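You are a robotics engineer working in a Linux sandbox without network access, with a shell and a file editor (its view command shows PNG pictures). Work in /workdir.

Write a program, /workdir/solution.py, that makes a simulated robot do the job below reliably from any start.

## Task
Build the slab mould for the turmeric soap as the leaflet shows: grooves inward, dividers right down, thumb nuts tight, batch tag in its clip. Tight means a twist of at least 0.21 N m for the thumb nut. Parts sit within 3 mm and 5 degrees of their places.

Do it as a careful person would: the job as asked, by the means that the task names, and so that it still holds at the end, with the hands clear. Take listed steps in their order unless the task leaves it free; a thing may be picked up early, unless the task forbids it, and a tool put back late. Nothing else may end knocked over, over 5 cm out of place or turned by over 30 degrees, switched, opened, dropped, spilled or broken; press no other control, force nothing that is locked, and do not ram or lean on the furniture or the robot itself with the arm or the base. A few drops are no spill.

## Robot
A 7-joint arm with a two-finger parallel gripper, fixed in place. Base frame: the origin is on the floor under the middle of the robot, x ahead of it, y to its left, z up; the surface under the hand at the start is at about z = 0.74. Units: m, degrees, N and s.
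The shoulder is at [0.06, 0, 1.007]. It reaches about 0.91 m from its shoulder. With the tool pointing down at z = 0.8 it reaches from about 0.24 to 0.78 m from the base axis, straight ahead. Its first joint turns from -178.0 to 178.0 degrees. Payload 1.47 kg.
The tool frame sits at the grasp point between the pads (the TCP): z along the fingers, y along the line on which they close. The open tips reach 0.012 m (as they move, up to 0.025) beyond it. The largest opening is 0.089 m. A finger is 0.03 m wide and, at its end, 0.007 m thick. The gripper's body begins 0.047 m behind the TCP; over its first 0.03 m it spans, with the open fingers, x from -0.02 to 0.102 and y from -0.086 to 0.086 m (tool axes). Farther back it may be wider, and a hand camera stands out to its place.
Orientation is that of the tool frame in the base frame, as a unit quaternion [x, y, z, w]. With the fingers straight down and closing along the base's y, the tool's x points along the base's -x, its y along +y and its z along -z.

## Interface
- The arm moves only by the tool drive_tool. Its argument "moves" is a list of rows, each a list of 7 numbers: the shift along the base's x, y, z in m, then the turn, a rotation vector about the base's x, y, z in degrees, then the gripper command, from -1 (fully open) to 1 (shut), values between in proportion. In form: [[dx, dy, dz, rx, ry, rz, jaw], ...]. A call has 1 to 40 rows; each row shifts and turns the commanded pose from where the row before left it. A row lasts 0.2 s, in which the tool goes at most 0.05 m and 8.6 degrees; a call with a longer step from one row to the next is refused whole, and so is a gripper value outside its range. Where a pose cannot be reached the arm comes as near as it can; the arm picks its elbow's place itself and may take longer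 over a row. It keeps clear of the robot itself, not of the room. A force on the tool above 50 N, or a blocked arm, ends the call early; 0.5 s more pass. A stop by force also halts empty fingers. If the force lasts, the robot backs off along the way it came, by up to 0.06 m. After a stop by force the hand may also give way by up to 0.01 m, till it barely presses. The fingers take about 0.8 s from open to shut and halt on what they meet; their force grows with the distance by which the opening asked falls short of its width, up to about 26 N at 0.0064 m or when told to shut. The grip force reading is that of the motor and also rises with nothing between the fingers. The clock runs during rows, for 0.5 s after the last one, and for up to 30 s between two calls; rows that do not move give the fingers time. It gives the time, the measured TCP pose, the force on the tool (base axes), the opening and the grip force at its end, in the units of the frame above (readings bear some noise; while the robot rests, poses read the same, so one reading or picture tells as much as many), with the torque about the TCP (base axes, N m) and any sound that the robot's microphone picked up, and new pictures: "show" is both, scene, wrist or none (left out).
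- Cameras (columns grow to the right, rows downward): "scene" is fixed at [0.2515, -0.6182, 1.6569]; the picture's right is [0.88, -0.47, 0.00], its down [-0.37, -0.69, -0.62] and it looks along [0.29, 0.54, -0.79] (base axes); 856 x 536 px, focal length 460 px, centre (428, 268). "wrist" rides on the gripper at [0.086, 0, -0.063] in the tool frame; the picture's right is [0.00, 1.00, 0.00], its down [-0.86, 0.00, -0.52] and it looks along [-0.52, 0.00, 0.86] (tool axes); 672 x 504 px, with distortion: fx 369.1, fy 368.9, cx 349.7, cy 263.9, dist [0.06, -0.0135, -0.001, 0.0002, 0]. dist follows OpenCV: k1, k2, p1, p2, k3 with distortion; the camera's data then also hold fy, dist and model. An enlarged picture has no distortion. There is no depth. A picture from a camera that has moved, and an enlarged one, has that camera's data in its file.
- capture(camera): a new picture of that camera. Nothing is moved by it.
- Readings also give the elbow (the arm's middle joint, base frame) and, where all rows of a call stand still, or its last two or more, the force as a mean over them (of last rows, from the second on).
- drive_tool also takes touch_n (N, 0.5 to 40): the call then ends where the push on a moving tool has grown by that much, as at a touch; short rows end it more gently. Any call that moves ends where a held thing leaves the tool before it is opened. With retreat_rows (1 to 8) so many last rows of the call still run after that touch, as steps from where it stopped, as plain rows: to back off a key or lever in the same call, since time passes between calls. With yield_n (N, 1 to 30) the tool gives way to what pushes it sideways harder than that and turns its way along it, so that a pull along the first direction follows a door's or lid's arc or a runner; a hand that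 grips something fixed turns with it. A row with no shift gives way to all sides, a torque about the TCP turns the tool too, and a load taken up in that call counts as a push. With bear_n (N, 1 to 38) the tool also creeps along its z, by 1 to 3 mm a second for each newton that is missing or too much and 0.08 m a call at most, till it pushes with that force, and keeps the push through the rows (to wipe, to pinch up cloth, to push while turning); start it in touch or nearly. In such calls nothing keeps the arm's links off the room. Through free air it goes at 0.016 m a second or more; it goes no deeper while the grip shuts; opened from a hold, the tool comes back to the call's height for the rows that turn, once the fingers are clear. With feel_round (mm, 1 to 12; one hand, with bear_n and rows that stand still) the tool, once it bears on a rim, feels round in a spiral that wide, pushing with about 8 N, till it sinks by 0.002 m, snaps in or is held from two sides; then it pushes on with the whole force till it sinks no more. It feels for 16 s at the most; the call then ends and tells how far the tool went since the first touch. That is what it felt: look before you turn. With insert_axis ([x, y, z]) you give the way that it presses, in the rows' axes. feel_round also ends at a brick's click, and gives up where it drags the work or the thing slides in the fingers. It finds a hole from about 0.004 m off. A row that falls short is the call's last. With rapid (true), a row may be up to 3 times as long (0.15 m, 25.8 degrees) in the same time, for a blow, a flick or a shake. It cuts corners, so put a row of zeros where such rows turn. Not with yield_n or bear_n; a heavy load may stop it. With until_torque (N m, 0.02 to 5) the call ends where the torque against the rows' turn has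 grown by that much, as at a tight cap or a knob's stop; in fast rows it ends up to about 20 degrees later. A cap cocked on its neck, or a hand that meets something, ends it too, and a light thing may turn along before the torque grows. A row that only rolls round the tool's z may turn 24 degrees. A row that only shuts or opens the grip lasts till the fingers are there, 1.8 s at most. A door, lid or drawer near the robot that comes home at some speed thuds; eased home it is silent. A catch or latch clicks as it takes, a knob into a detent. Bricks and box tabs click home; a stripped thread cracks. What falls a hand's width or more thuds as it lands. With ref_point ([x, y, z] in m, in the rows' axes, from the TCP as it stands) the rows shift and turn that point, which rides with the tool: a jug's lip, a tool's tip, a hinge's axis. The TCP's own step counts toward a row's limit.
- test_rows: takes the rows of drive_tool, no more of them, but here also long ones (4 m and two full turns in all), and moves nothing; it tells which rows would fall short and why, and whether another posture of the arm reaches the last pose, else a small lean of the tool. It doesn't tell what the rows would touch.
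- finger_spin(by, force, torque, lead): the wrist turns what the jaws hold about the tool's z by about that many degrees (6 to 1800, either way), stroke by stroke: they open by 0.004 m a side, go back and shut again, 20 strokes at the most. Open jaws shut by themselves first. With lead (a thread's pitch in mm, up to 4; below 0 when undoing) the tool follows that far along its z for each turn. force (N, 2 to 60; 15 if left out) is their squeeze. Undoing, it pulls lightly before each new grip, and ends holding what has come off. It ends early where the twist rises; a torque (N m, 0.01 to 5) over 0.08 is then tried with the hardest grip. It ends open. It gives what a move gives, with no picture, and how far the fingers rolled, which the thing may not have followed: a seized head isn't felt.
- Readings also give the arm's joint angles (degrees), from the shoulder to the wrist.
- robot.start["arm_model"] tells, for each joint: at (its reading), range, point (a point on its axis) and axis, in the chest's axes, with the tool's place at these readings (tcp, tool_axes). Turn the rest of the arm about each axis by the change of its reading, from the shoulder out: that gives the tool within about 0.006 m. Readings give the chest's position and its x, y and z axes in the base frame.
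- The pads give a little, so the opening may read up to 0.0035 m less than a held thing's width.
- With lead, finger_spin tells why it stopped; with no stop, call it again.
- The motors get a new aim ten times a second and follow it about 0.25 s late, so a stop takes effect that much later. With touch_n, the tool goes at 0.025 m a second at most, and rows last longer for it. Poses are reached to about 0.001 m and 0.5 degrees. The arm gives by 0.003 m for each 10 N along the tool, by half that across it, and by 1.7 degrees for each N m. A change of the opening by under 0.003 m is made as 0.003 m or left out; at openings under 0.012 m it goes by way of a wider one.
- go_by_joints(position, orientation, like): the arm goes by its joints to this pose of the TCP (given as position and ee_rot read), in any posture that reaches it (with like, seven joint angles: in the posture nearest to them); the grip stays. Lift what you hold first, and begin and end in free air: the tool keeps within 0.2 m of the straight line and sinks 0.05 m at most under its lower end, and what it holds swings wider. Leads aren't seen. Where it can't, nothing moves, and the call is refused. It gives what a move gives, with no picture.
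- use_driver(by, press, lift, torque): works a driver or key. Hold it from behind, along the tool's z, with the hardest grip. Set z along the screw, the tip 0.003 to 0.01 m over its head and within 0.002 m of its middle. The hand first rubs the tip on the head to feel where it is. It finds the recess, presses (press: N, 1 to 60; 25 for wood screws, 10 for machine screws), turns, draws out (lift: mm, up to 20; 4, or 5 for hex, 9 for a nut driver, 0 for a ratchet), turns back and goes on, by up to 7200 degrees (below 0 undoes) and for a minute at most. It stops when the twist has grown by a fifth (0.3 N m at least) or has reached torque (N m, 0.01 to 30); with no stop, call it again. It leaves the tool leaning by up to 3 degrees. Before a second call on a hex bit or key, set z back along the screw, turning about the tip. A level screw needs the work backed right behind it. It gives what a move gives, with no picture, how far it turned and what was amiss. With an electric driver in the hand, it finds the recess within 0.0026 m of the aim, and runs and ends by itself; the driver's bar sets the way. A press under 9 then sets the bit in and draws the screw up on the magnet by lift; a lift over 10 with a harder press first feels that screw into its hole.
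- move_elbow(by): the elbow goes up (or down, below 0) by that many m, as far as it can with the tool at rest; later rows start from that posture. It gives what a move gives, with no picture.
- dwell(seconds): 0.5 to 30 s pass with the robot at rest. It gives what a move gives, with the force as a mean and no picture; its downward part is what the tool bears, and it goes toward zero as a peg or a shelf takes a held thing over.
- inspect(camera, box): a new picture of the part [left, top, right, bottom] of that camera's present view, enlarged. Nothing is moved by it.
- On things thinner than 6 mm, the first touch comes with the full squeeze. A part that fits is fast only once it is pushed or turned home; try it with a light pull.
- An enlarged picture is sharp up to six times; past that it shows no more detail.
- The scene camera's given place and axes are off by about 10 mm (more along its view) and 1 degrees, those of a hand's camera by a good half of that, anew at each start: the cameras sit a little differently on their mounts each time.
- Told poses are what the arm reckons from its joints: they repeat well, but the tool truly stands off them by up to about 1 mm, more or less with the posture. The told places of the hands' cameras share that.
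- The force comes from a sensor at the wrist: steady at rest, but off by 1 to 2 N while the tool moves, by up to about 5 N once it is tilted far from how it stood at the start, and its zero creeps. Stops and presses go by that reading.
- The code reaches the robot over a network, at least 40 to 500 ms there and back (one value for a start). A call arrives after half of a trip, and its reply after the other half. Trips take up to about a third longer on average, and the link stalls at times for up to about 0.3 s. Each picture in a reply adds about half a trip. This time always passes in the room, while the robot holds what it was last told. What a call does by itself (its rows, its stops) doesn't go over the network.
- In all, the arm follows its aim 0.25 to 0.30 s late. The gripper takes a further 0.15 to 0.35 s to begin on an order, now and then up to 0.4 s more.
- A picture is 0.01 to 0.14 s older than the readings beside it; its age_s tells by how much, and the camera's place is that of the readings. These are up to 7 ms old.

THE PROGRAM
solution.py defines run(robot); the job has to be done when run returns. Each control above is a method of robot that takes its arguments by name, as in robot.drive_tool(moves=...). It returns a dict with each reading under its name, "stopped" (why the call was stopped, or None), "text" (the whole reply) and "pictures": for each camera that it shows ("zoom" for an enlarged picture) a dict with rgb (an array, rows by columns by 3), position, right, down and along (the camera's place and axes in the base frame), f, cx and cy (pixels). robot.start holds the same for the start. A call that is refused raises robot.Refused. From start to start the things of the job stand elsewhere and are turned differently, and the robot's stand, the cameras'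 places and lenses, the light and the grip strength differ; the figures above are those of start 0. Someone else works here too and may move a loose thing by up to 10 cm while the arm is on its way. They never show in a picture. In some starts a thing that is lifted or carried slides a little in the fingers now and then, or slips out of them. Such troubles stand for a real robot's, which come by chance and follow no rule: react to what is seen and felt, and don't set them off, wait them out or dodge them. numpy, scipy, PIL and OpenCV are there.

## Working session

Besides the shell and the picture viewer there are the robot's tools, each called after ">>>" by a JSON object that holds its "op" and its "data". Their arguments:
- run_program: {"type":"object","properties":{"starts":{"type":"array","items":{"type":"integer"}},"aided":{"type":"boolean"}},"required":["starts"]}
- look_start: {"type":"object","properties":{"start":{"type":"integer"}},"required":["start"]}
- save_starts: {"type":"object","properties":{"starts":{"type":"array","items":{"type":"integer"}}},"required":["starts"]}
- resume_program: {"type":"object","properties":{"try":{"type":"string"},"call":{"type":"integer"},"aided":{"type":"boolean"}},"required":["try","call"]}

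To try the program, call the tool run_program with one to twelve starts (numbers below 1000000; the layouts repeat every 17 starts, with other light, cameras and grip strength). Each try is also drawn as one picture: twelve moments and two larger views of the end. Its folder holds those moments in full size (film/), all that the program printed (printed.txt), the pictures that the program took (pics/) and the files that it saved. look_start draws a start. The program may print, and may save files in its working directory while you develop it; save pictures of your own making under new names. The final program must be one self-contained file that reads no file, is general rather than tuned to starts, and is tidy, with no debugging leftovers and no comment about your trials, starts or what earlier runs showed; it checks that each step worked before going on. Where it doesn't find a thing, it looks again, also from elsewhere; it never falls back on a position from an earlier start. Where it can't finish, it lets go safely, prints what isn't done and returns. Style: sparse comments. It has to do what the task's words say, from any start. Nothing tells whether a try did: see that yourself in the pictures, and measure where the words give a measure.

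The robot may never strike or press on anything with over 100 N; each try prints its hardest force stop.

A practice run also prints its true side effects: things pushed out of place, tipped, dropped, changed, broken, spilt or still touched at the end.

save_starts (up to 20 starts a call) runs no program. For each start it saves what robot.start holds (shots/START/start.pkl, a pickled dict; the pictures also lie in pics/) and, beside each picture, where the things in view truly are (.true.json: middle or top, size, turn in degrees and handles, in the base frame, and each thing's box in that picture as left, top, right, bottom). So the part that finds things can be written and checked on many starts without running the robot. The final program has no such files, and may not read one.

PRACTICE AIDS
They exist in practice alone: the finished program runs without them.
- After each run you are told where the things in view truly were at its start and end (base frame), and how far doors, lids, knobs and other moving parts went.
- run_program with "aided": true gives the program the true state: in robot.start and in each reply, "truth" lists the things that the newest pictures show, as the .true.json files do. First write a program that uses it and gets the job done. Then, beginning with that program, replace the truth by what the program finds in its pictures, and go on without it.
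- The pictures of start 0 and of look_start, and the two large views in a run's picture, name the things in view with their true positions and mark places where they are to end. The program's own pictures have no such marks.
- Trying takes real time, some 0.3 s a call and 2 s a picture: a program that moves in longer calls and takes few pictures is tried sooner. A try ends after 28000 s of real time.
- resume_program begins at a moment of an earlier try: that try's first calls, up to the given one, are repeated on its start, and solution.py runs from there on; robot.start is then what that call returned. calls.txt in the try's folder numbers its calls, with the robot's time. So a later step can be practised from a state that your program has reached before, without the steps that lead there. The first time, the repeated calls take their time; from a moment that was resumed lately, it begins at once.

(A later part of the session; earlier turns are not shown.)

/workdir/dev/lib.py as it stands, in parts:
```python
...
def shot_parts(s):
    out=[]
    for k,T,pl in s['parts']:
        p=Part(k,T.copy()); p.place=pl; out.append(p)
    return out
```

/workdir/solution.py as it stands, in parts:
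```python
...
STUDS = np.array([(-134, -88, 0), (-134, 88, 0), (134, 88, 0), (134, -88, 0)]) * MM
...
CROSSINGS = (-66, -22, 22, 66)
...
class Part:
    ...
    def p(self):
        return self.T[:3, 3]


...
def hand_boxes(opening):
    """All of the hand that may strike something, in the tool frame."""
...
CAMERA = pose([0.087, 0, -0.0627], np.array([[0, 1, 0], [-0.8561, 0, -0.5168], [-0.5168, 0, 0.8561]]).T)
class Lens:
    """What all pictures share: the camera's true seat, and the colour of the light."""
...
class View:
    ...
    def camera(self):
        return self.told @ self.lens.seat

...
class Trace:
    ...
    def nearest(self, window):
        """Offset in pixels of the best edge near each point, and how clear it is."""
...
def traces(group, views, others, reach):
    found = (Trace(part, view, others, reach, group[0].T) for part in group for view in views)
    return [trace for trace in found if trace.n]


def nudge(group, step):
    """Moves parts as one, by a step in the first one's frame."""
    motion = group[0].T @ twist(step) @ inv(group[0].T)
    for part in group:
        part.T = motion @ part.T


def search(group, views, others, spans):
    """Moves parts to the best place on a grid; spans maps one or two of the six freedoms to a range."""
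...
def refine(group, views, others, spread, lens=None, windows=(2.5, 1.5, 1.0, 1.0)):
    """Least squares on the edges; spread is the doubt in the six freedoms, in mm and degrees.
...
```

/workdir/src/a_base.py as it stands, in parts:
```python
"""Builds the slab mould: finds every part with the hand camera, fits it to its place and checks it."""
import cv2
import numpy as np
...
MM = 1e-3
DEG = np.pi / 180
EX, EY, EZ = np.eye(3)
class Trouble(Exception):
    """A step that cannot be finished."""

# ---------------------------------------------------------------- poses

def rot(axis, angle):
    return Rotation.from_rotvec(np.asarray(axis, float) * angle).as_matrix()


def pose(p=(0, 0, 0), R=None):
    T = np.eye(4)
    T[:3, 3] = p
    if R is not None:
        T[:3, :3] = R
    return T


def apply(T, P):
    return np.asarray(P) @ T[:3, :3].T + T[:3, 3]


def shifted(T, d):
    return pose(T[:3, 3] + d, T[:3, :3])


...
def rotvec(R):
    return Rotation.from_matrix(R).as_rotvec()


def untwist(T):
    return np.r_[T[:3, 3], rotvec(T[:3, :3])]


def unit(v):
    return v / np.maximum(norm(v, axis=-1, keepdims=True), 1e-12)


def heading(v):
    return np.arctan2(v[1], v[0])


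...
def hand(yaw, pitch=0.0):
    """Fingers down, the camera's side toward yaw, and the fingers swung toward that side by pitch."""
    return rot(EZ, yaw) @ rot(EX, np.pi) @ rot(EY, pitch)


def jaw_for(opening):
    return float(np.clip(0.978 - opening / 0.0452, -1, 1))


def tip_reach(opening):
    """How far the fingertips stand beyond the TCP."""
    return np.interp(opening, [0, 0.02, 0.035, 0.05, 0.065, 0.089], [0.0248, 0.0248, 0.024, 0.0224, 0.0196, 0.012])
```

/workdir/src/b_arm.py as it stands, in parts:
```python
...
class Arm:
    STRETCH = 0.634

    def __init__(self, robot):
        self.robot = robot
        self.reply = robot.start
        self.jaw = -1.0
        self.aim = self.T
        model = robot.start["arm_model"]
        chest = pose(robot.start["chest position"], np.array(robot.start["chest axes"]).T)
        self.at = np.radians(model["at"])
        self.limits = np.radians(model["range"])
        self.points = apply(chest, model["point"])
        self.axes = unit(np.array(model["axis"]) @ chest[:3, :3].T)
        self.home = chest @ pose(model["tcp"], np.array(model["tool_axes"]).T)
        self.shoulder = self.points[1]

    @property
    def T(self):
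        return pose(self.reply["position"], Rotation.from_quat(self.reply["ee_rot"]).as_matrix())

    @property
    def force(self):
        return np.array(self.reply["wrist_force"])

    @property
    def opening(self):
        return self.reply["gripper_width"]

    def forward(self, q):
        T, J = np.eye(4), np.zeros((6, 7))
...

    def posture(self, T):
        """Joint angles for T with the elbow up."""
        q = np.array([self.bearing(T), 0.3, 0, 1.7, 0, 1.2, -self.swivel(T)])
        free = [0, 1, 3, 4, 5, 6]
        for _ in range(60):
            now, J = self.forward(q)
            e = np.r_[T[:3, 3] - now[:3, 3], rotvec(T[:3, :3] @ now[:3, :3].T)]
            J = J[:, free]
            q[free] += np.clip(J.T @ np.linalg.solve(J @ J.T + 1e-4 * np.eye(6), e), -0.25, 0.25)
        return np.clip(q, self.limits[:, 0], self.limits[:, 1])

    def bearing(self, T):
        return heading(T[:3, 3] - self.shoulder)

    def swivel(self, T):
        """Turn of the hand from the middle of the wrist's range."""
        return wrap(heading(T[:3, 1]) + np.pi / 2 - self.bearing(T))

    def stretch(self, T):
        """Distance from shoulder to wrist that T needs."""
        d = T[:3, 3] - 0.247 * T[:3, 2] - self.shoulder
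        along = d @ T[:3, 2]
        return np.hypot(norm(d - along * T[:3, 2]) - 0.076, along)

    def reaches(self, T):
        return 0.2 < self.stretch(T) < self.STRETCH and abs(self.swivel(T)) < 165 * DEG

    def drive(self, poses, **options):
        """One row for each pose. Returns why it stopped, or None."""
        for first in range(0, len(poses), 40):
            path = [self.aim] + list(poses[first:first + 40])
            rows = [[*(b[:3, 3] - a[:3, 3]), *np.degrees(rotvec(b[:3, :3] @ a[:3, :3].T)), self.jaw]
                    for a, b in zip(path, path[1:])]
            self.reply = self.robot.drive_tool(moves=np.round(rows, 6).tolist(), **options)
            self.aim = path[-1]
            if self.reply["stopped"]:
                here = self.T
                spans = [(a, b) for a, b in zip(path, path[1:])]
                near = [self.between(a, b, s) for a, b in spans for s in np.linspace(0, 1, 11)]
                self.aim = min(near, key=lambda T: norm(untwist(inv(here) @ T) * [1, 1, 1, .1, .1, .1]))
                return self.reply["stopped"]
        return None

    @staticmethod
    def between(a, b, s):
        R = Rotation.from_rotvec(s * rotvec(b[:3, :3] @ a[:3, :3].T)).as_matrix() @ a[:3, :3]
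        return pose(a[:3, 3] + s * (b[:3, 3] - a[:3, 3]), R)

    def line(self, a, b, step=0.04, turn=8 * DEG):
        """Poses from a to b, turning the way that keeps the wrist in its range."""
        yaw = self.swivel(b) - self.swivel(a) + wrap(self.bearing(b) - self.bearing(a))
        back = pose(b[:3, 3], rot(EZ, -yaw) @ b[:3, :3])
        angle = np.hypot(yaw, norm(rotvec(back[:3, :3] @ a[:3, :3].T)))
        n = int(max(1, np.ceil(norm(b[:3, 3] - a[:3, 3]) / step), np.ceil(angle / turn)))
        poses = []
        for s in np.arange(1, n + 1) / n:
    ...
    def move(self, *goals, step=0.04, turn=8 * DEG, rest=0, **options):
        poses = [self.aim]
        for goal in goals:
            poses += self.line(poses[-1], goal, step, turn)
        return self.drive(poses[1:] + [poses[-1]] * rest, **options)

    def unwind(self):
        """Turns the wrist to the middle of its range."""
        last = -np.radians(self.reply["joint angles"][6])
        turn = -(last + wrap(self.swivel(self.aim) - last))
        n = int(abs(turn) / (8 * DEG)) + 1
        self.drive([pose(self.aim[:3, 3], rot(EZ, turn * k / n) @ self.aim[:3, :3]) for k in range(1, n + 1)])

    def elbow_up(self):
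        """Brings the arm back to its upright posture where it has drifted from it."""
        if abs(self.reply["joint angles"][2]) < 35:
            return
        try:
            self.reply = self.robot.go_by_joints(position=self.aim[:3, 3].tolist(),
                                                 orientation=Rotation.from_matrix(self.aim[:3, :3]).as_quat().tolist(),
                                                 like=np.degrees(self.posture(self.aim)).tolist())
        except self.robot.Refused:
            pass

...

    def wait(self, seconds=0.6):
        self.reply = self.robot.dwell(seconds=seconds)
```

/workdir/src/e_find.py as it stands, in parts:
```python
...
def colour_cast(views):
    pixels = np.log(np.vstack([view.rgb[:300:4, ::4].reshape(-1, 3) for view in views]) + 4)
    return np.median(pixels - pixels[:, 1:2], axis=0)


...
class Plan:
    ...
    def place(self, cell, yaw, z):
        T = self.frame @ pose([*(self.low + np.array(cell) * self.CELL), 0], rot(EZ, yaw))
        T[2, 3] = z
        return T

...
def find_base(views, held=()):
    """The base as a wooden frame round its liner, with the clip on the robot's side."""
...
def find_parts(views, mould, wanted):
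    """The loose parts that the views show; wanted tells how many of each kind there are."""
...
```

```bash
cd /workdir && python - <<'E'
s=open('src/b_arm.py').read()
old=s[s.index("    def posture(self, T):"):s.index("    def bearing(")]
new='''    def posture(self, T):
        """Joint angles for T with the elbow up, and how far they leave the tool from it."""
        q = np.array([self.bearing(T), 0.3, 0, 1.7, 0, 1.2, -self.swivel(T)])
        free = [0, 1, 3, 4, 5, 6]
        for _ in range(60):
            now, J = self.forward(q)
            e = np.r_[T[:3, 3] - now[:3, 3], rotvec(T[:3, :3] @ now[:3, :3].T)]
            if norm(e) < 1e-4:
                break
            J = J[:, free]
            q[free] += np.clip(J.T @ np.linalg.solve(J @ J.T + 1e-4 * np.eye(6), e), -0.25, 0.25)
            q = np.clip(q, self.limits[:, 0] + 0.08, self.limits[:, 1] - 0.08)
        return q, norm(e)

'''
s=s.replace(old,new)
s=s.replace("like=np.degrees(self.posture(self.aim)).tolist()","like=np.degrees(self.posture(self.aim)[0]).tolist()")
old=s[s.index("    def reaches(self, T):"):s.index("    @staticmethod")]
new='''    def reaches(self, T):
        return self.FOLD < self.stretch(T) < self.STRETCH and abs(self.swivel(T)) < 160 * DEG

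    def within_reach(self, T):
        """T, moved toward or away from the shoulder as far as the arm needs."""
        for _ in range(100):
            if self.FOLD < self.stretch(T) < self.STRETCH:
                break
            outward = unit((T[:3, 3] - 0.247 * T[:3, 2] - self.shoulder) * [1, 1, 0])
            T = shifted(T, outward * 0.003 * np.sign(0.4 - self.stretch(T)))
        return T

    def drive(self, poses, **options):
        """One row for each pose. Returns why it stopped, or None."""
        for first in range(0, len(poses), 40):
            path = [self.aim] + list(poses[first:first + 40])
            rows = [[*(b[:3, 3] - a[:3, 3]), *np.degrees(rotvec(b[:3, :3] @ a[:3, :3].T)), self.jaw]
                    for a, b in zip(path, path[1:])]
            self.reply = self.robot.drive_tool(moves=np.round(rows, 6).tolist(), **options)
            self.aim = path[-1]
            if self.reply["stopped"]:
                here = self.T
                near = [self.between(a, b, s) for a, b in zip(path, path[1:]) for s in np.linspace(0, 1, 11)]
                self.aim = min(near, key=lambda T: apart(T, here))
                if apart(self.aim, here) > 0.003:
                    self.aim = here
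                log('      stop:', self.reply["stopped"][:90])  # dev
                return self.reply["stopped"]
        return None

'''
s=s.replace(old,new)
s=s.replace("    STRETCH = 0.634\n","    FOLD, STRETCH = 0.2, 0.632\n")
s=s.replace('''    @property
    def force(self):
        return np.array(self.reply["wrist_force"])
''','''    @property
    def load(self):
        """The upward force on the tool, and the torque about the line on which the fingers close."""
        force = self.reply.get("mean force", self.reply["wrist_force"])
        return np.array([force[2], self.reply["ft_torque"] @ self.T[:3, 1]])
''')
old=s[s.index("    def unwind(self):"):s.index("    def elbow_up(")]
new='''    def shift(self, d, **options):
        return self.move(shifted(self.aim, d), **options)

    def unwind(self):
        """Turns the wrist to the middle of its range."""
        turn = np.radians(self.reply["joint angles"][6])
        n = int(abs(turn) / (8 * DEG)) + 1
        self.drive([self.aim @ pose(R=rot(EZ, -turn * k / n)) for k in range(1, n + 1)])

'''
s=s.replace(old,new)
s=s.replace('''
    def wait(self, seconds=0.6):
        self.reply = self.robot.dwell(seconds=seconds)
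''','''
    def rest(self, rows=4):
        return self.drive([self.aim] * rows)
''')
open('src/b_arm.py','w').write(s)
s=open('src/a_base.py').read()
s=s.replace('''def unit(v):''','''def apart(a, b):
    """A distance between two poses, in which a radian counts for 0.1 m."""
    return norm(untwist(inv(a) @ b) * [1, 1, 1, 0.1, 0.1, 0.1])


def unit(v):''')
s=s.replace('''# ---------------------------------------------------------------- poses''','''class Surprise(Exception):
    """Things are not where they were thought to be: look again."""


# ---------------------------------------------------------------- poses''')
open('src/a_base.py','w').write(s)
E
cat > src/f_plan.py <<'E'


# ---------------------------------------------------------------- places and grips

HALF_TURN = pose(R=rot(EZ, np.pi))
ACROSS = rot(EZ, np.pi / 2)
PLACES = {
    "long wall": [pose([0, 0.0884, 0.025], rot(EZ, np.pi)), pose([0, -0.0884, 0.025])],
    "short wall": [pose([0.114, 0, 0.025], ACROSS), pose([-0.114, 0, 0.025], ACROSS.T)],
    "long divider": [pose([0, y * MM, 0.025]) for y in (27, -27)],
    "cross divider": [pose([x * MM, 0, 0.025], ACROSS) for x in CROSSINGS],
    "clamp bar": [pose([x * MM, 0, 0.056], ACROSS) for x in (-134, 134)],
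    "thumb nut": [pose(p + 0.0705 * EZ) for p in STUDS],
    "batch tag": [pose([0, -0.11, 0.041])],
}
ENTRY = {"long wall": 0.073, "short wall": 0.05, "long divider": 0.05, "cross divider": 0.05,
         "clamp bar": 0.023, "thumb nut": 0.011, "batch tag": 0.0136}
DEPTHS = {"clamp bar": (10,), "thumb nut": (13,), "batch tag": (34, 20)}
PITCHES = (0, 10, -10, 20, -20, 28, -28, 36, -36, 45, -45)


class Grip:
    """A way to hold a part: the tool's pose G in the part's frame."""

    def __init__(self, G, width, cost, spare=0.014):
        self.G, self.width, self.cost = G, width, cost
        self.opening = width + spare
        self.lever = None

    def start(self, T):
        """The tool's pose at which it is about to shut on the part at T."""
        return T @ (self.G if self.lever is None else self.lever[0])


def grip_from(side, height, width, yaw, pitch, depth, offset, cost):
    """Fingers down onto the face that the rotation side turns up, their lowest corner depth below it."""
    R = hand(yaw, pitch)
    lead = max(0.0, depth - 0.015 * abs(np.sin(pitch)))
    tip = np.array([offset, 0, height - depth + 0.015 * abs(np.sin(pitch))]) + R[:, 2] * [1, 1, 0] * lead / 2
    return Grip(pose(R=side) @ pose(tip - R[:, 2] * tip_reach(width), R), width, cost + 3 * abs(pitch) + 25 * abs(offset))


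def offsets(part, far=False):
    """Places along a part to hold it at; far from its middle it cannot be carried, only pulled."""
    if part.kind in ("thumb nut", "batch tag"):
        return [0.0]
    limit = part.shape.half[0] - 0.03 if far else 0.03 if part.kind == "long wall" else 0.045
    return [s * x for x in np.arange(0.045 * far, limit + 1e-6, 0.015) for s in (1, -1)][0 if far else 1:]


def top_grips(part, far=False):
    """Grips from the top, by the thickness, with which a part can be put in."""
    half, nut = part.shape.half, part.kind == "thumb nut"
    depths = DEPTHS.get(part.kind, (38, 28, 18))
    return [grip_from(np.eye(3), half[2], 2 * half[1], yaw * DEG, pitch * DEG, depth * MM, offset, 0.4 * rank)
            for yaw in range(0, 360, 45 if nut else 180) for pitch in ([0] if nut else PITCHES)
            for rank, depth in enumerate(depths) for offset in offsets(part, far)]


def flat_grips(part, far=False):
    """Grips across a plate that lies on its face."""
    half, up = part.shape.half, np.sign(part.T[2, 1])
    depth = 2 * half[1] + (0.002 if half[1] < 0.003 else -0.002)
    side, middle = rot(EX, -up * np.pi / 2), 0.0
    if part.kind == "batch tag":
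        side, middle = np.array([EZ, np.cross(up * EY, EZ), up * EY]).T, 0.022
    return [grip_from(side, half[1], 0.05, yaw * DEG, pitch * DEG, depth, offset + middle, 0)
            for yaw in (0, 180) for pitch in (PITCHES if half[1] > 0.003 else PITCHES[:3]) for offset in offsets(part, far)]


def lever_grips(part):
    """Grips by the thickness on a flat plate with air under its top edge: the lower finger tips it up first."""
    half, up = part.shape.half, np.sign(part.T[2, 1])
    foot, corner = half * [0, -up, -1], half * [0, -up, 1]
    grips = []
    for angle, depth, yaw, pitch in product((20, 30, 40, 46), (24, 18, 14), (0, 180), (0, 15, -15)):
        R = rot(EX, -up * angle * DEG)
        tipped = pose(foot - R @ foot, R)
        grip = grip_from(np.eye(3), half[2], 2 * half[1], yaw * DEG, pitch * DEG, depth * MM, 0, angle / 40 - depth / 15)
        grip.opening = (grip.width + depth * MM * np.sin(angle * DEG) + 0.008) / np.cos(angle * DEG)
        under = corner - apply(tipped, corner) + up * R[:, 1] * ((grip.opening - grip.width) / 2 - 0.003)
        grip.lever = shifted(tipped @ grip.G, under), tipped
        grips.append(grip)
    return grips


def nut_grips(part):
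    """Grips on a nut in any posture, closing level, and the turn about that line that brings it nearer to upright."""
    axis = part.T[:3, 2]
    tilt = np.arccos(np.clip(axis[2], -1, 1))
    yaws = [heading(-axis), heading(axis)] if 0.2 < tilt < 2.9 else np.radians(range(0, 360, 45))
    grips = []
    for yaw, pitch in product(yaws, PITCHES):
        R = hand(yaw, pitch * DEG)
        tip = part.p + R[:, 2] * 0.004
        tip[2] = max(tip[2], lowest(part.T, part.shape.boxes) + 0.015 * abs(np.sin(pitch * DEG)))
        grips.append(Grip(inv(part.T) @ pose(tip - R[:, 2] * tip_reach(0.028), R), 0.028, 2 * abs(pitch * DEG)))
    return grips


def lowest(T, boxes):
    return (apply(T, boxes.mean(1))[:, 2] - (boxes[:, 1] - boxes[:, 0]) / 2 @ np.abs(T[2, :3])).min()


def shelves(part, mould):
    """Poses on the half-built mould, in its frame, at which a flat plate has air under its top edge."""
    kind, half = part.kind, part.shape.half
    flat = rot(EX, np.sign(part.T[2, 1]) * np.pi / 2)
    if kind == "batch tag":
        return [pose([s * 0.130, y, 0.062 + half[1]], rot(EZ, yaw) @ flat) for s in (-1, 1) for y in (0, 0.02, -0.02)
                for yaw in (np.pi / 2, -np.pi / 2) if (rot(EZ, yaw) @ flat)[0, 2] * s > 0]
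    lines = [(np.array([0, 0, 0.05]), EY)]
    if "wall" in kind:
        lines = []
        for wall in (other for other in mould if other.kind == "long wall"):
            low, middle = (-0.12, 0.105) if kind == "long wall" else (-0.052, half[0])
            side = np.array([1, np.sign(wall.place[1, 3]), 1])
            slope = unit(np.array([0, 0.0794 - low, 0.05]))
            lines.append(((low * EY + slope * middle) * side, slope * side))
    poses = []
    for (middle, slope), x, way in product(lines, np.arange(-6, 7) * 0.011, (1, -1)):
        along = slope * way
        face = np.cross(EX, slope * np.sign(slope[1]))
        poses.append(pose(middle + x * EX + face * half[1], np.array([along, np.cross(face, along), face]).T @ flat))
    return poses
E
cat > src/g_job.py <<'E'


# ---------------------------------------------------------------- the job

CLEAR = TABLE + 0.125
SWEEP = [((0, -0.06, 0.38), (0, -0.06, 0), 0)] + [
    ((side * x, y, z), (side * to_x, to_y, 0), 0) for side in (-1, 1)
    for (x, y, z), (to_x, to_y) in (((0.19, -0.07, 0.36), (0.30, -0.06)), ((0.34, -0.15, 0.33), (0.34, -0.16)),
                                    ((0.47, -0.07, 0.36), (0.42, -0.06)), ((0.35, 0.03, 0.37), (0.37, 0.02)))]


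class Job:
    def __init__(self, robot):
        self.robot, self.arm, self.lens = robot, Arm(robot), Lens()
        self.base = self.site = None
        self.mould, self.loose, self.room = [], [], []
        self.held = self.grip = self.taken_at = None
        self.lost_at = None

    @property
    def parts(self):
        return self.mould + self.loose

    def free_places(self, kind):
        return [place for place in PLACES[kind]
                if not any(part.kind == kind and norm(part.place[:3, 3] - place[:3, 3]) < 0.01 for part in self.mould)]

    # ------------------------------------------------------------ moving about

    def raised(self, T):
        low = lowest(T, hand_boxes(self.arm.opening))
        if self.held:
            low = min(low, lowest(T @ inv(self.grip.G), self.held.shape.hull))
        return self.arm.within_reach(shifted(T, max(0, CLEAR - low) * EZ))

    def travel(self, T):
        """Goes to T, or to above it, at a height that clears everything."""
        arm = self.arm
        for _ in range(3):
            start, end = self.raised(arm.aim), self.raised(T)
            stop = arm.move(start, *[self.raised(P) for P in arm.line(start, end, 0.034, 7 * DEG)], step=0.045, turn=8.4 * DEG, rest=2)
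            self.check_hold()
            if not stop and apart(arm.T, end) < 0.004:
                return arm.elbow_up()
            log('   travel short', mm(inv(end) @ arm.T), arm.reply['joint angles'])  # dev
            arm.aim = arm.T
            arm.move(self.raised(shifted(arm.aim, 0.03 * EZ)))
            arm.unwind()
            arm.elbow_up()
        raise Trouble("the arm does not get to its place")

    def check_hold(self):
        if self.held and self.arm.opening < min(self.grip.width - 0.002, 0.8 * self.grip.width):
            log('   DROPPED', self.arm.T[:3, 3] * 1e3)  # dev
            self.held, self.lost_at = None, self.arm.T[:3, 3]
            raise Surprise("the part slipped out")

    def creep(self, T, touch=6.0, step=0.005):
        """Moves to T until it touches something; returns how far it is left from T."""
        stop = self.arm.move(T, step=step, touch_n=touch, rest=1)
        self.check_hold()
        return norm(self.arm.T[:3, 3] - T[:3, 3]) + 1e-6 if stop else 0.0

    def release(self):
        arm = self.arm
        arm.shift((arm.T[2, 3] - arm.aim[2, 3]) * EZ)
        arm.grip(self.grip.width + 0.008)
        self.held = None
        self.withdraw()

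    def withdraw(self):
        self.arm.move(self.arm.within_reach(self.arm.aim @ pose(-0.055 * EZ)), step=0.015)

    # ------------------------------------------------------------ looking

    def look(self):
        picture = self.robot.inspect(camera="wrist", box=[0, 0, 672, 504])
        keep(self, picture)  # dev
        if self.held:
            self.held.T = self.arm.T @ inv(self.grip.G)
        return View(picture["pictures"]["zoom"], self.arm.T, self.arm.opening, self.lens)

    def peer(self, eye, target, yaw=0, frame=None):
        """A picture from eye toward target, both in the base's frame, from as near as the arm gets."""
        frame = self.base.T if frame is None else frame
        eye, target = apply(frame, [eye, target])
        for _ in range(3):
            along = unit(target - eye)
            down = unit(np.cross(along, rot(EZ, yaw * DEG) @ frame[:3, 0]))
            T = self.arm.within_reach(pose(eye, np.array([np.cross(down, along), down, along]).T) @ inv(CAMERA))
            eye = apply(T, CAMERA[:3, 3])
        if not self.held:
            self.arm.jaw = jaw_for(0.005)
        self.travel(T)
        self.arm.rest(2)
        return self.look()

    def search_base(self):
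        views = []
        for bearing in np.radians([-35, 10, 55, 100, -80]):
            self.travel(pose(self.arm.shoulder * [1, 1, 0] + rot(EZ, bearing) @ [0.42, 0, 1.15], hand(bearing, 40 * DEG)))
            self.arm.rest(2)
            views.append(self.look())
            if len(views) >= 3:
                if self.base is None:
                    self.lens.cast = colour_cast(views)
                T = find_base(views, [self.held] * bool(self.held))
                if T is not None:
                    return T
        raise Trouble("the mould base is not to be seen")

    def begin(self):
        """Finds the base, and with its liner the true seat of the camera."""
        arm = self.arm
        arm.jaw = jaw_for(0.005)
        arm.shift(max(0, 1.1 - arm.aim[2, 3]) * EZ)
        arm.unwind()
        arm.elbow_up()
        for _ in range(3):
            self.lens.seat = np.eye(4)
            T = self.search_base()
            self.base = Part("base", T)
            views = [self.peer(eye, (0, -0.01, 0), yaw) for eye, yaw in
                     (((0.11, -0.04, 0.22), -100), ((0.1, 0.03, 0.25), -20), ((0, 0, 0.3), 0),
                      ((-0.1, 0.03, 0.25), 20), ((-0.11, -0.04, 0.22), 100))]
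            for windows in ((16, 12, 10, 8), (10, 8, 6, 5), (4, 3, 2.5), (2.5, 1.5, 1, 1)):
                support, _ = refine([self.base], views, [], [5, 5, 3, 0.1, 0.1, 2], self.lens, windows)
            log('cal %.2f' % support, 'seat', mm(self.lens.seat), 'base', mm(inv(T) @ self.base.T))  # dev
            if support > 0.8:
                self.mould = [self.base, Part("clip", self.base.T)]
                self.site = self.base.T
                self.room = surroundings(self.site)
                return
        raise Trouble("the mould base cannot be measured")

    def track_mould(self, views, span=0.004):
        """Follows the mould by small moves; tells whether the views bear it out."""
        before = [part.T for part in self.mould]
        search(self.mould, views, self.parts, {0: span, 1: span})
        if span > 0.005:
            for spans in ({0: 0.004, 5: 0.04}, {1: 0.004, 5: 0.02}, {0: 0.003, 1: 0.003}):
                search(self.mould, views, self.parts, spans)
        support, count = refine(self.mould, views, self.parts, [2, 2, 0.5, 0.03, 0.03, 0.5])
        log('   mould %.2f %d' % (support, count), mm(inv(before[0]) @ self.base.T))  # dev
        if support > 0.62 and count > 15:
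            return True
        for part, T in zip(self.mould, before):
            part.T = T
        return False

    def overview(self):
        """A picture of the whole mould, wherever it has got to."""
        for _ in range(3):
            view = self.peer((0, -0.02, 0.29), (0, -0.045, 0))
            if self.track_mould([view]) or self.track_mould([view], 0.015):
                return view
            nudge(self.mould, untwist(inv(self.base.T) @ self.search_base()))
        raise Trouble("the mould is not to be made out")

    def survey(self, kind):
        """Finds all loose parts anew, and looks closer until one of this kind is among them."""
        self.loose = []
        self.overview()
        wanted = {name: len(self.free_places(name)) for name in PLACES}
        views = [self.peer(*sight, frame=self.site) for sight in SWEEP]
        spots = [] if self.lost_at is None else [apply(inv(self.site), self.lost_at) * [1, 1, 0]]
        spots += [np.array([x, y, 0]) for x in (0.33, -0.38, 0) for y in (-0.12, 0.06)]
        self.loose = find_parts(views, self.mould, wanted)
        for spot in spots:
            if sum(part.kind == kind for part in self.loose) == wanted[kind]:
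                break
            views += [self.peer(spot + [x, y, 0.26], spot - 0.02 * EY, yaw, self.site)
                      for x, y, yaw in ((-0.08, -0.03, 50), (0.08, -0.03, -50), (0, 0.03, 0))]
            self.loose = find_parts(views, self.mould, wanted)
        self.lost_at = None
        log('survey', ' '.join('%s%s%.0f' % (p.kind[0], p.kind.split()[1][0], p.support * 100) for p in self.loose), len(views))  # dev
E
cat > dev/prelude.py <<'E'


import pickle, traceback
np.set_printoptions(precision=1, suppress=True, linewidth=170)
LOG = open('log.txt', 'w'); SHOTS = []; JOB = []
def log(*a): print(*a, file=LOG, flush=True)
def mm(T): return untwist(T) * [1e3, 1e3, 1e3, 57.3, 57.3, 57.3]
def keep(job, reply):
    import sys
    f = sys._getframe(2); name = f.f_code.co_name
    if name == 'peer': name = f.f_back.f_code.co_name
    JOB[:] = [job]
    SHOTS.append(dict(reply['pictures']['zoom'], name=name, T=job.arm.T, w=job.arm.opening, truth=reply.get('truth'), seat=job.lens.seat, cast=job.lens.cast,
                      j=job.arm.reply['joint angles'], t=job.arm.reply['time_s'], held=job.held and (job.held.kind, job.grip.G),
                      parts=[(p.kind, p.T.copy(), p.place) for p in job.parts]))
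    log('   [%d %s %.0fs]' % (len(SHOTS) - 1, name, job.arm.reply['time_s']))
E
cat > dev/run_survey.py <<'E'
def surroundings(T): return []
def run(robot):
    job = Job(robot)
    try:
        job.begin(); job.survey('thumb nut'); job.look()
    except Exception:
        log(traceback.format_exc())
    pickle.dump(SHOTS, open('shots.pkl', 'wb'))
E
sed -i 's/^import cv2$/from itertools import product\n\nimport cv2/' src/a_base.py
cat src/*.py dev/prelude.py dev/run_survey.py > solution.py; python -c "import ast;ast.parse(open('solution.py').read())"
```

```text
(no output)
```

>>> {"op": "run_program", "data": {"starts": [70], "aided": true}}

```text
start 70: the program ran to its end; ended at 106 s after 60 calls; force stops 0; side effects: none; picture: runs/013_start70/film.png
truly, at the start (base frame, m): mould base middle [0.554, -0.002, 0.786], turned -87.0 degrees; short mould wall middle [0.606, -0.394, 0.773], turned 2.0 degrees; long divider middle [0.527, 0.357, 0.773], turned 1.0 degrees; clamp bar middle [0.529, 0.275, 0.754], turned -89.0 degrees; long mould wall middle [0.546, 0.522, 0.77], turned -21.0 degrees; long mould wall middle [0.39, 0.22, 0.773], turned -90.0 degrees; long divider middle [0.528, 0.319, 0.773], turned 1.0 degrees; clamp bar middle [0.53, 0.227, 0.754], turned -89.0 degrees; short mould wall middle [0.608, -0.44, 0.773], turned 2.0 degrees; cross divider middle [0.601, -0.227, 0.773], turned 2.0 degrees; cross divider middle [0.602, -0.268, 0.773], turned 2.0 degrees; cross divider middle [0.604, -0.309, 0.773], turned 2.0 degrees; batch tag middle [0.443, -0.446, 0.789], turned 2.0 degrees; cross divider middle [0.605, -0.35, 0.773], turned 2.0 degrees; thumb nut middle [0.466, -0.232, 0.756], turned -88.0 degrees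; thumb nut middle [0.371, -0.262, 0.751], turned 113.0 degrees
truly, at the end (base frame, m): mould base middle [0.554, -0.002, 0.786], turned -87.0 degrees; short mould wall middle [0.606, -0.394, 0.773], turned 2.0 degrees; long divider middle [0.527, 0.357, 0.773], turned 1.0 degrees; clamp bar middle [0.529, 0.275, 0.754], turned -89.0 degrees; long mould wall middle [0.546, 0.522, 0.77], turned -21.0 degrees; long mould wall middle [0.39, 0.22, 0.773], turned -90.0 degrees; long divider middle [0.528, 0.319, 0.773], turned 1.0 degrees; clamp bar middle [0.53, 0.227, 0.754], turned -89.0 degrees; short mould wall middle [0.608, -0.44, 0.773], turned 2.0 degrees; cross divider middle [0.601, -0.227, 0.773], turned 2.0 degrees; cross divider middle [0.602, -0.268, 0.773], turned 2.0 degrees; cross divider middle [0.604, -0.309, 0.773], turned 2.0 degrees; batch tag middle [0.443, -0.446, 0.789], turned 2.0 degrees; cross divider middle [0.605, -0.35, 0.773], turned 2.0 degrees; thumb nut middle [0.466, -0.232, 0.756], turned -88.0 degrees; thumb nut middle [0.371, -0.262, 0.751], turned 113.0 degrees
```

```bash
cd /workdir && ls src dev runs | tail -45 | tr '\n' ' ' && cat runs/013_start70/log.txt | cut -c1-170
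```

```text
005_start2 005_start3 005_start4 005_start7 005_start9 006_start14 007_start17 007_start19 007_start20 007_start21 007_start24 007_start26 007_start28 007_start32 008_start1 009_start1 009_start13 010_start1 010_start13 011_start1 011_start13 011_start5 011_start6 012_start34 012_start35 012_start36 012_start39 012_start42 012_start46 012_start47 012_start52 012_start56 012_start59 012_start63 012_start64 013_start70  src: a_base.py b_arm.py c_shapes.py d_edges.py e_find.py f_plan.py g_job.py    [0 search_base 9s]
   [1 search_base 13s]
   [2 search_base 17s]
   [3 begin 28s]
   [4 begin 33s]
   [5 begin 36s]
   [6 begin 40s]
   [7 begin 44s]
cal 0.94 seat [ 1.8  1.4 -0.6 -0.3  0.3 -0.7] base [ 4.6 -4.4 -0.   0.1 -0.  -1.1]
   [8 overview 50s]
   mould 0.99 123 [-0.3 -0.   0.1  0.  -0.   0. ]
   [9 survey 53s]
   [10 survey 56s]
   [11 survey 62s]
   [12 survey 65s]
   [13 survey 69s]
   [14 survey 77s]
   [15 survey 80s]
   [16 survey 84s]
   [17 survey 87s]
    guess clamp bar [531.3 226.5 753.4] 0.82
    guess clamp bar [530.  274.8 753.3] 0.8
    guess cross divider [ 600.1 -226.9  772.9] 0.79
    guess cross divider [ 603.5 -308.8  773.2] 0.79
    guess cross divider [ 601.6 -267.8  773. ] 0.79
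    guess cross divider [ 605.3 -349.6  773.2] 0.87
    guess long divider [528.5 318.8 772.9] 0.8
    guess long divider [527.3 356.7 772.8] 0.8
    guess long divider [468.8 219.6 773.1] 0.26
    guess long wall [391.2 218.8 771.9] 0.77
    guess long wall [545.4 522.4 769.1] 0.86
    guess long wall [ 547.  -398.5  774. ] 0.38
    guess long wall [ 555.3 -442.3  767.8] 0.4
    guess short wall [ 607.3 -393.6  773. ] 0.87
    guess short wall [ 609.1 -439.6  772.9] 0.85
    guess batch tag [ 444.4 -446.8  790. ] 0.89
    guess thumb nut [ 369.5 -263.4  749. ] 0.62
    guess thumb nut [ 377.9 -422.8  755. ] 0.59
    guess thumb nut [ 465.7 -232.3  756. ] 0.78
    guess thumb nut [ 469.9 -336.1  756.5] 0.81
    guess thumb nut [ 274.  -205.7  752.7] 0.22
    guess thumb nut [750.7 210.3 751.4] 0.49
    fallen? thumb nut [ 370.8 -263.3  751.3] [-0.2  0.7  0.7] 0.74
    fallen? thumb nut [ 379.9 -423.8  750.9] [0.3 0.8 0.5] 0.79
survey cb82 cb80 cd87 cd79 cd79 cd79 ld80 ld80 lw86 lw77 sw87 sw85 bt89 tn81 tn78 tn74 tn79 9
   [18 run 87s]
```

```bash
cd /workdir
cat > dev/t13.py <<'E'
from lib import *
S=pickle.load(open('runs/'+sys.argv[1]+'/shots.pkl','rb')); last=S[-1]; parts=shot_parts(last); lens=Lens(); lens.seat=last['seat']
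for i,s in enumerate(S[:-1]):
    v=View(s,s['T'],s['w'],lens); P=shot_parts(last); T0=P[0].T.copy()
    found=traces(P,[v],P,6); J=np.vstack([t.by_seat for t in found]); o,c=np.hstack([t.nearest(2.) for t in found]); J=J[:,3:]; w=c/(1+o**2)
    x=np.linalg.solve(J.T*w@J,J.T*w@o)
    print(i,s['name'],'age',s.get('age_s'),'rot resid deg',np.degrees(x),'rms',np.sqrt((w*o**2).sum()/w.sum()).round(2),np.sqrt((w*(o-J@x)**2).sum()/w.sum()).round(2),np.round(s['j']))
E
python dev/t13.py 013_start70
```

```text
0 search_base age 0.02 rot resid deg [-0.06 -0.05  0.17] rms 0.55 0.43 [-31. -40.  -3. 139.  -4.  41.   3.]
1 search_base age 0.025 rot resid deg [ 0.04 -0.03  0.15] rms 0.87 0.67 [  0. -40.   8. 138.  10.  42.  -7.]
2 search_base age 0.041 rot resid deg [-0.1  -0.02  0.03] rms 0.74 0.46 [ 30. -42.  18. 138.  23.  44. -17.]
3 begin age 0.016 rot resid deg [-0.03 -0.03  0.07] rms 0.84 0.76 [ -3.   4.   1. 122.  -5.  52.  99.]
4 begin age 0.045 rot resid deg [ 0.02 -0.04  0.08] rms 0.98 0.9 [ -1.  -6.  -8. 136.  22.  34.  -2.]
5 begin age 0.023 rot resid deg [-0.02 -0.03  0.13] rms 0.99 0.88 [  1. -19.  -1. 149.   5.  21.  -8.]
6 begin age 0.038 rot resid deg [-0.05 -0.    0.15] rms 0.87 0.7 [  0.  -8.   9. 139. -17.  31.  -9.]
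7 begin age 0.02 rot resid deg [ 0.02 -0.03  0.06] rms 0.76 0.7 [   4.    4.   -2.  122.    6.   53. -106.]
8 overview age 0.03 rot resid deg [-0.01 -0.01  0.12] rms 0.92 0.85 [-10. -24.   9. 152.  12.  26. -13.]
9 survey age 0.021 rot resid deg [ 0.   -0.02  0.16] rms 0.9 0.81 [ -9. -40.   6. 151.  11.  39. -13.]
10 survey age 0.026 rot resid deg [ 0.08  0.01 -0.02] rms 0.56 0.46 [  6. -36.  25. 152.  28.  27.  11.]
11 survey age 0.015 rot resid deg [0.01 0.06 0.03] rms 0.59 0.44 [ 56. -20.   2. 139. -32.  47.  75.]
12 survey age 0.04 rot resid deg [-0.05 -0.01  0.03] rms 0.49 0.4 [ 56.  10.   6. 102. -38.  62.  74.]
13 survey age 0.019 rot resid deg [ 0.   -0.04  0.01] rms 0.5 0.43 [ 43.   2.  -1. 113. -24.  42.  55.]
14 survey age 0.022 rot resid deg [-0.03 -0.02  0.05] rms 0.44 0.41 [-31. -26.   1. 148.  14.  23. -49.]
15 survey age 0.044 rot resid deg [-0.01  0.03  0.02] rms 0.46 0.4 [-28. -12. -28. 131.  27.  47. -75.]
16 survey age 0.036 rot resid deg [ 0.04 -0.01  0.05] rms 0.44 0.38 [-35.  22. -30.  89.  47.  71. -80.]
17 survey age 0.041 rot resid deg [ 0.03 -0.11 -0.03] rms 0.81 0.47 [-16.  10. -27. 104.  32.  48. -64.]
```

```bash
cd /workdir && ls src dev && wc -l src/*.py && cat src/a_base.py src/b_arm.py
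```

```text
dev:
cal.pkl
cal0.py
e2.py
e3.py
e4.py
job0.py
job1.py
job2.py
kin.py
layouts.pkl
lib.py
meas.py
meas2.py
mini.py
mont.py
old
prelude.py
run_survey.py
show.py
t1.py
t10.py
t11.py
t12.py
t13.py
t2.py
t3.py
t4.py
t5.py
t6.py
t7.py
t8.py
t9.py

src:
a_base.py
b_arm.py
c_shapes.py
d_edges.py
e_find.py
f_plan.py
g_job.py
   85 src/a_base.py
  152 src/b_arm.py
  165 src/c_shapes.py
  189 src/d_edges.py
  276 src/e_find.py
  125 src/f_plan.py
  176 src/g_job.py
 1168 total
"""Builds the slab mould: finds every part with the hand camera, fits it to its place and checks it."""
from itertools import product

import cv2
import numpy as np
from numpy.linalg import inv, norm
from scipy.spatial.transform import Rotation

MM = 1e-3
DEG = np.pi / 180
EX, EY, EZ = np.eye(3)


class Trouble(Exception):
    """A step that cannot be finished."""


class Surprise(Exception):
    """Things are not where they were thought to be: look again."""


# ---------------------------------------------------------------- poses

def rot(axis, angle):
    return Rotation.from_rotvec(np.asarray(axis, float) * angle).as_matrix()


def pose(p=(0, 0, 0), R=None):
    T = np.eye(4)
    T[:3, 3] = p
    if R is not None:
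        T[:3, :3] = R
    return T


def apply(T, P):
    return np.asarray(P) @ T[:3, :3].T + T[:3, 3]


def shifted(T, d):
    return pose(T[:3, 3] + d, T[:3, :3])


def twist(d):
    return pose(d[:3], Rotation.from_rotvec(d[3:]).as_matrix())


def rotvec(R):
    return Rotation.from_matrix(R).as_rotvec()


def untwist(T):
    return np.r_[T[:3, 3], rotvec(T[:3, :3])]


def apart(a, b):
    """A distance between two poses, in which a radian counts for 0.1 m."""
    return norm(untwist(inv(a) @ b) * [1, 1, 1, 0.1, 0.1, 0.1])


def unit(v):
    return v / np.maximum(norm(v, axis=-1, keepdims=True), 1e-12)


def heading(v):
    return np.arctan2(v[1], v[0])


def wrap(a):
    return (a + np.pi) % (2 * np.pi) - np.pi


def hand(yaw, pitch=0.0):
    """Fingers down, the camera's side toward yaw, and the fingers swung toward that side by pitch."""
    return rot(EZ, yaw) @ rot(EX, np.pi) @ rot(EY, pitch)


def jaw_for(opening):
    return float(np.clip(0.978 - opening / 0.0452, -1, 1))


def tip_reach(opening):
    """How far the fingertips stand beyond the TCP."""
    return np.interp(opening, [0, 0.02, 0.035, 0.05, 0.065, 0.089], [0.0248, 0.0248, 0.024, 0.0224, 0.0196, 0.012])


# ---------------------------------------------------------------- arm

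class Arm:
    FOLD, STRETCH = 0.2, 0.632

    def __init__(self, robot):
        self.robot = robot
        self.reply = robot.start
        self.jaw = -1.0
        self.aim = self.T
        model = robot.start["arm_model"]
        chest = pose(robot.start["chest position"], np.array(robot.start["chest axes"]).T)
        self.at = np.radians(model["at"])
        self.limits = np.radians(model["range"])
        self.points = apply(chest, model["point"])
        self.axes = unit(np.array(model["axis"]) @ chest[:3, :3].T)
        self.home = chest @ pose(model["tcp"], np.array(model["tool_axes"]).T)
        self.shoulder = self.points[1]

    @property
    def T(self):
        return pose(self.reply["position"], Rotation.from_quat(self.reply["ee_rot"]).as_matrix())

    @property
    def load(self):
        """The upward force on the tool, and the torque about the line on which the fingers close."""
        force = self.reply.get("mean force", self.reply["wrist_force"])
        return np.array([force[2], self.reply["ft_torque"] @ self.T[:3, 1]])

    @property
    def opening(self):
        return self.reply["gripper_width"]

    def forward(self, q):
        T, J = np.eye(4), np.zeros((6, 7))
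        for i in range(7):
            axis, point = T[:3, :3] @ self.axes[i], apply(T, self.points[i])
            J[:3, i], J[3:, i] = np.cross(point, axis), axis
            R = rot(self.axes[i], q[i] - self.at[i])
            T = T @ pose(self.points[i] - R @ self.points[i], R)
        T = T @ self.home
        J[:3] += np.cross(J[3:].T, T[:3, 3]).T
        return T, J

    def posture(self, T):
        """Joint angles for T with the elbow up, and how far they leave the tool from it."""
        q = np.array([self.bearing(T), 0.3, 0, 1.7, 0, 1.2, -self.swivel(T)])
        free = [0, 1, 3, 4, 5, 6]
        for _ in range(60):
            now, J = self.forward(q)
            e = np.r_[T[:3, 3] - now[:3, 3], rotvec(T[:3, :3] @ now[:3, :3].T)]
            if norm(e) < 1e-4:
                break
            J = J[:, free]
            q[free] += np.clip(J.T @ np.linalg.solve(J @ J.T + 1e-4 * np.eye(6), e), -0.25, 0.25)
            q = np.clip(q, self.limits[:, 0] + 0.08, self.limits[:, 1] - 0.08)
        return q, norm(e)

    def bearing(self, T):
        return heading(T[:3, 3] - self.shoulder)

    def swivel(self, T):
        """Turn of the hand from the middle of the wrist's range."""
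        return wrap(heading(T[:3, 1]) + np.pi / 2 - self.bearing(T))

    def stretch(self, T):
        """Distance from shoulder to wrist that T needs."""
        d = T[:3, 3] - 0.247 * T[:3, 2] - self.shoulder
        along = d @ T[:3, 2]
        return np.hypot(norm(d - along * T[:3, 2]) - 0.076, along)

    def reaches(self, T):
        return self.FOLD < self.stretch(T) < self.STRETCH and abs(self.swivel(T)) < 160 * DEG

    def within_reach(self, T):
        """T, moved toward or away from the shoulder as far as the arm needs."""
        for _ in range(100):
            if self.FOLD < self.stretch(T) < self.STRETCH:
                break
            outward = unit((T[:3, 3] - 0.247 * T[:3, 2] - self.shoulder) * [1, 1, 0])
            T = shifted(T, outward * 0.003 * np.sign(0.4 - self.stretch(T)))
        return T

    def drive(self, poses, **options):
        """One row for each pose. Returns why it stopped, or None."""
        for first in range(0, len(poses), 40):
            path = [self.aim] + list(poses[first:first + 40])
            rows = [[*(b[:3, 3] - a[:3, 3]), *np.degrees(rotvec(b[:3, :3] @ a[:3, :3].T)), self.jaw]
                    for a, b in zip(path, path[1:])]
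            self.reply = self.robot.drive_tool(moves=np.round(rows, 6).tolist(), **options)
            self.aim = path[-1]
            if self.reply["stopped"]:
                here = self.T
                near = [self.between(a, b, s) for a, b in zip(path, path[1:]) for s in np.linspace(0, 1, 11)]
                self.aim = min(near, key=lambda T: apart(T, here))
                if apart(self.aim, here) > 0.003:
                    self.aim = here
                log('      stop:', self.reply["stopped"][:90])  # dev
                return self.reply["stopped"]
        return None

    @staticmethod
    def between(a, b, s):
        R = Rotation.from_rotvec(s * rotvec(b[:3, :3] @ a[:3, :3].T)).as_matrix() @ a[:3, :3]
        return pose(a[:3, 3] + s * (b[:3, 3] - a[:3, 3]), R)

    def line(self, a, b, step=0.04, turn=8 * DEG):
        """Poses from a to b, turning the way that keeps the wrist in its range."""
        yaw = self.swivel(b) - self.swivel(a) + wrap(self.bearing(b) - self.bearing(a))
        back = pose(b[:3, 3], rot(EZ, -yaw) @ b[:3, :3])
        angle = np.hypot(yaw, norm(rotvec(back[:3, :3] @ a[:3, :3].T)))
        n = int(max(1, np.ceil(norm(b[:3, 3] - a[:3, 3]) / step), np.ceil(angle / turn)))
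        poses = []
        for s in np.arange(1, n + 1) / n:
            T = self.between(a, back, s)
            poses.append(pose(T[:3, 3], rot(EZ, s * yaw) @ T[:3, :3]))
        return poses

    def move(self, *goals, step=0.04, turn=8 * DEG, rest=0, **options):
        poses = [self.aim]
        for goal in goals:
            poses += self.line(poses[-1], goal, step, turn)
        return self.drive(poses[1:] + [poses[-1]] * rest, **options)

    def shift(self, d, **options):
        return self.move(shifted(self.aim, d), **options)

    def unwind(self):
        """Turns the wrist to the middle of its range."""
        turn = np.radians(self.reply["joint angles"][6])
        n = int(abs(turn) / (8 * DEG)) + 1
        self.drive([self.aim @ pose(R=rot(EZ, -turn * k / n)) for k in range(1, n + 1)])

    def elbow_up(self):
        """Brings the arm back to its upright posture where it has drifted from it."""
        if abs(self.reply["joint angles"][2]) < 35:
            return
        try:
            self.reply = self.robot.go_by_joints(position=self.aim[:3, 3].tolist(),
                                                 orientation=Rotation.from_matrix(self.aim[:3, :3]).as_quat().tolist(),
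                                                 like=np.degrees(self.posture(self.aim)[0]).tolist())
        except self.robot.Refused:
            pass

    def grip(self, opening):
        self.jaw = 1.0 if opening <= 0 else jaw_for(opening)
        return self.drive([self.aim] * 3)

    def rest(self, rows=4):
        return self.drive([self.aim] * rows)
```

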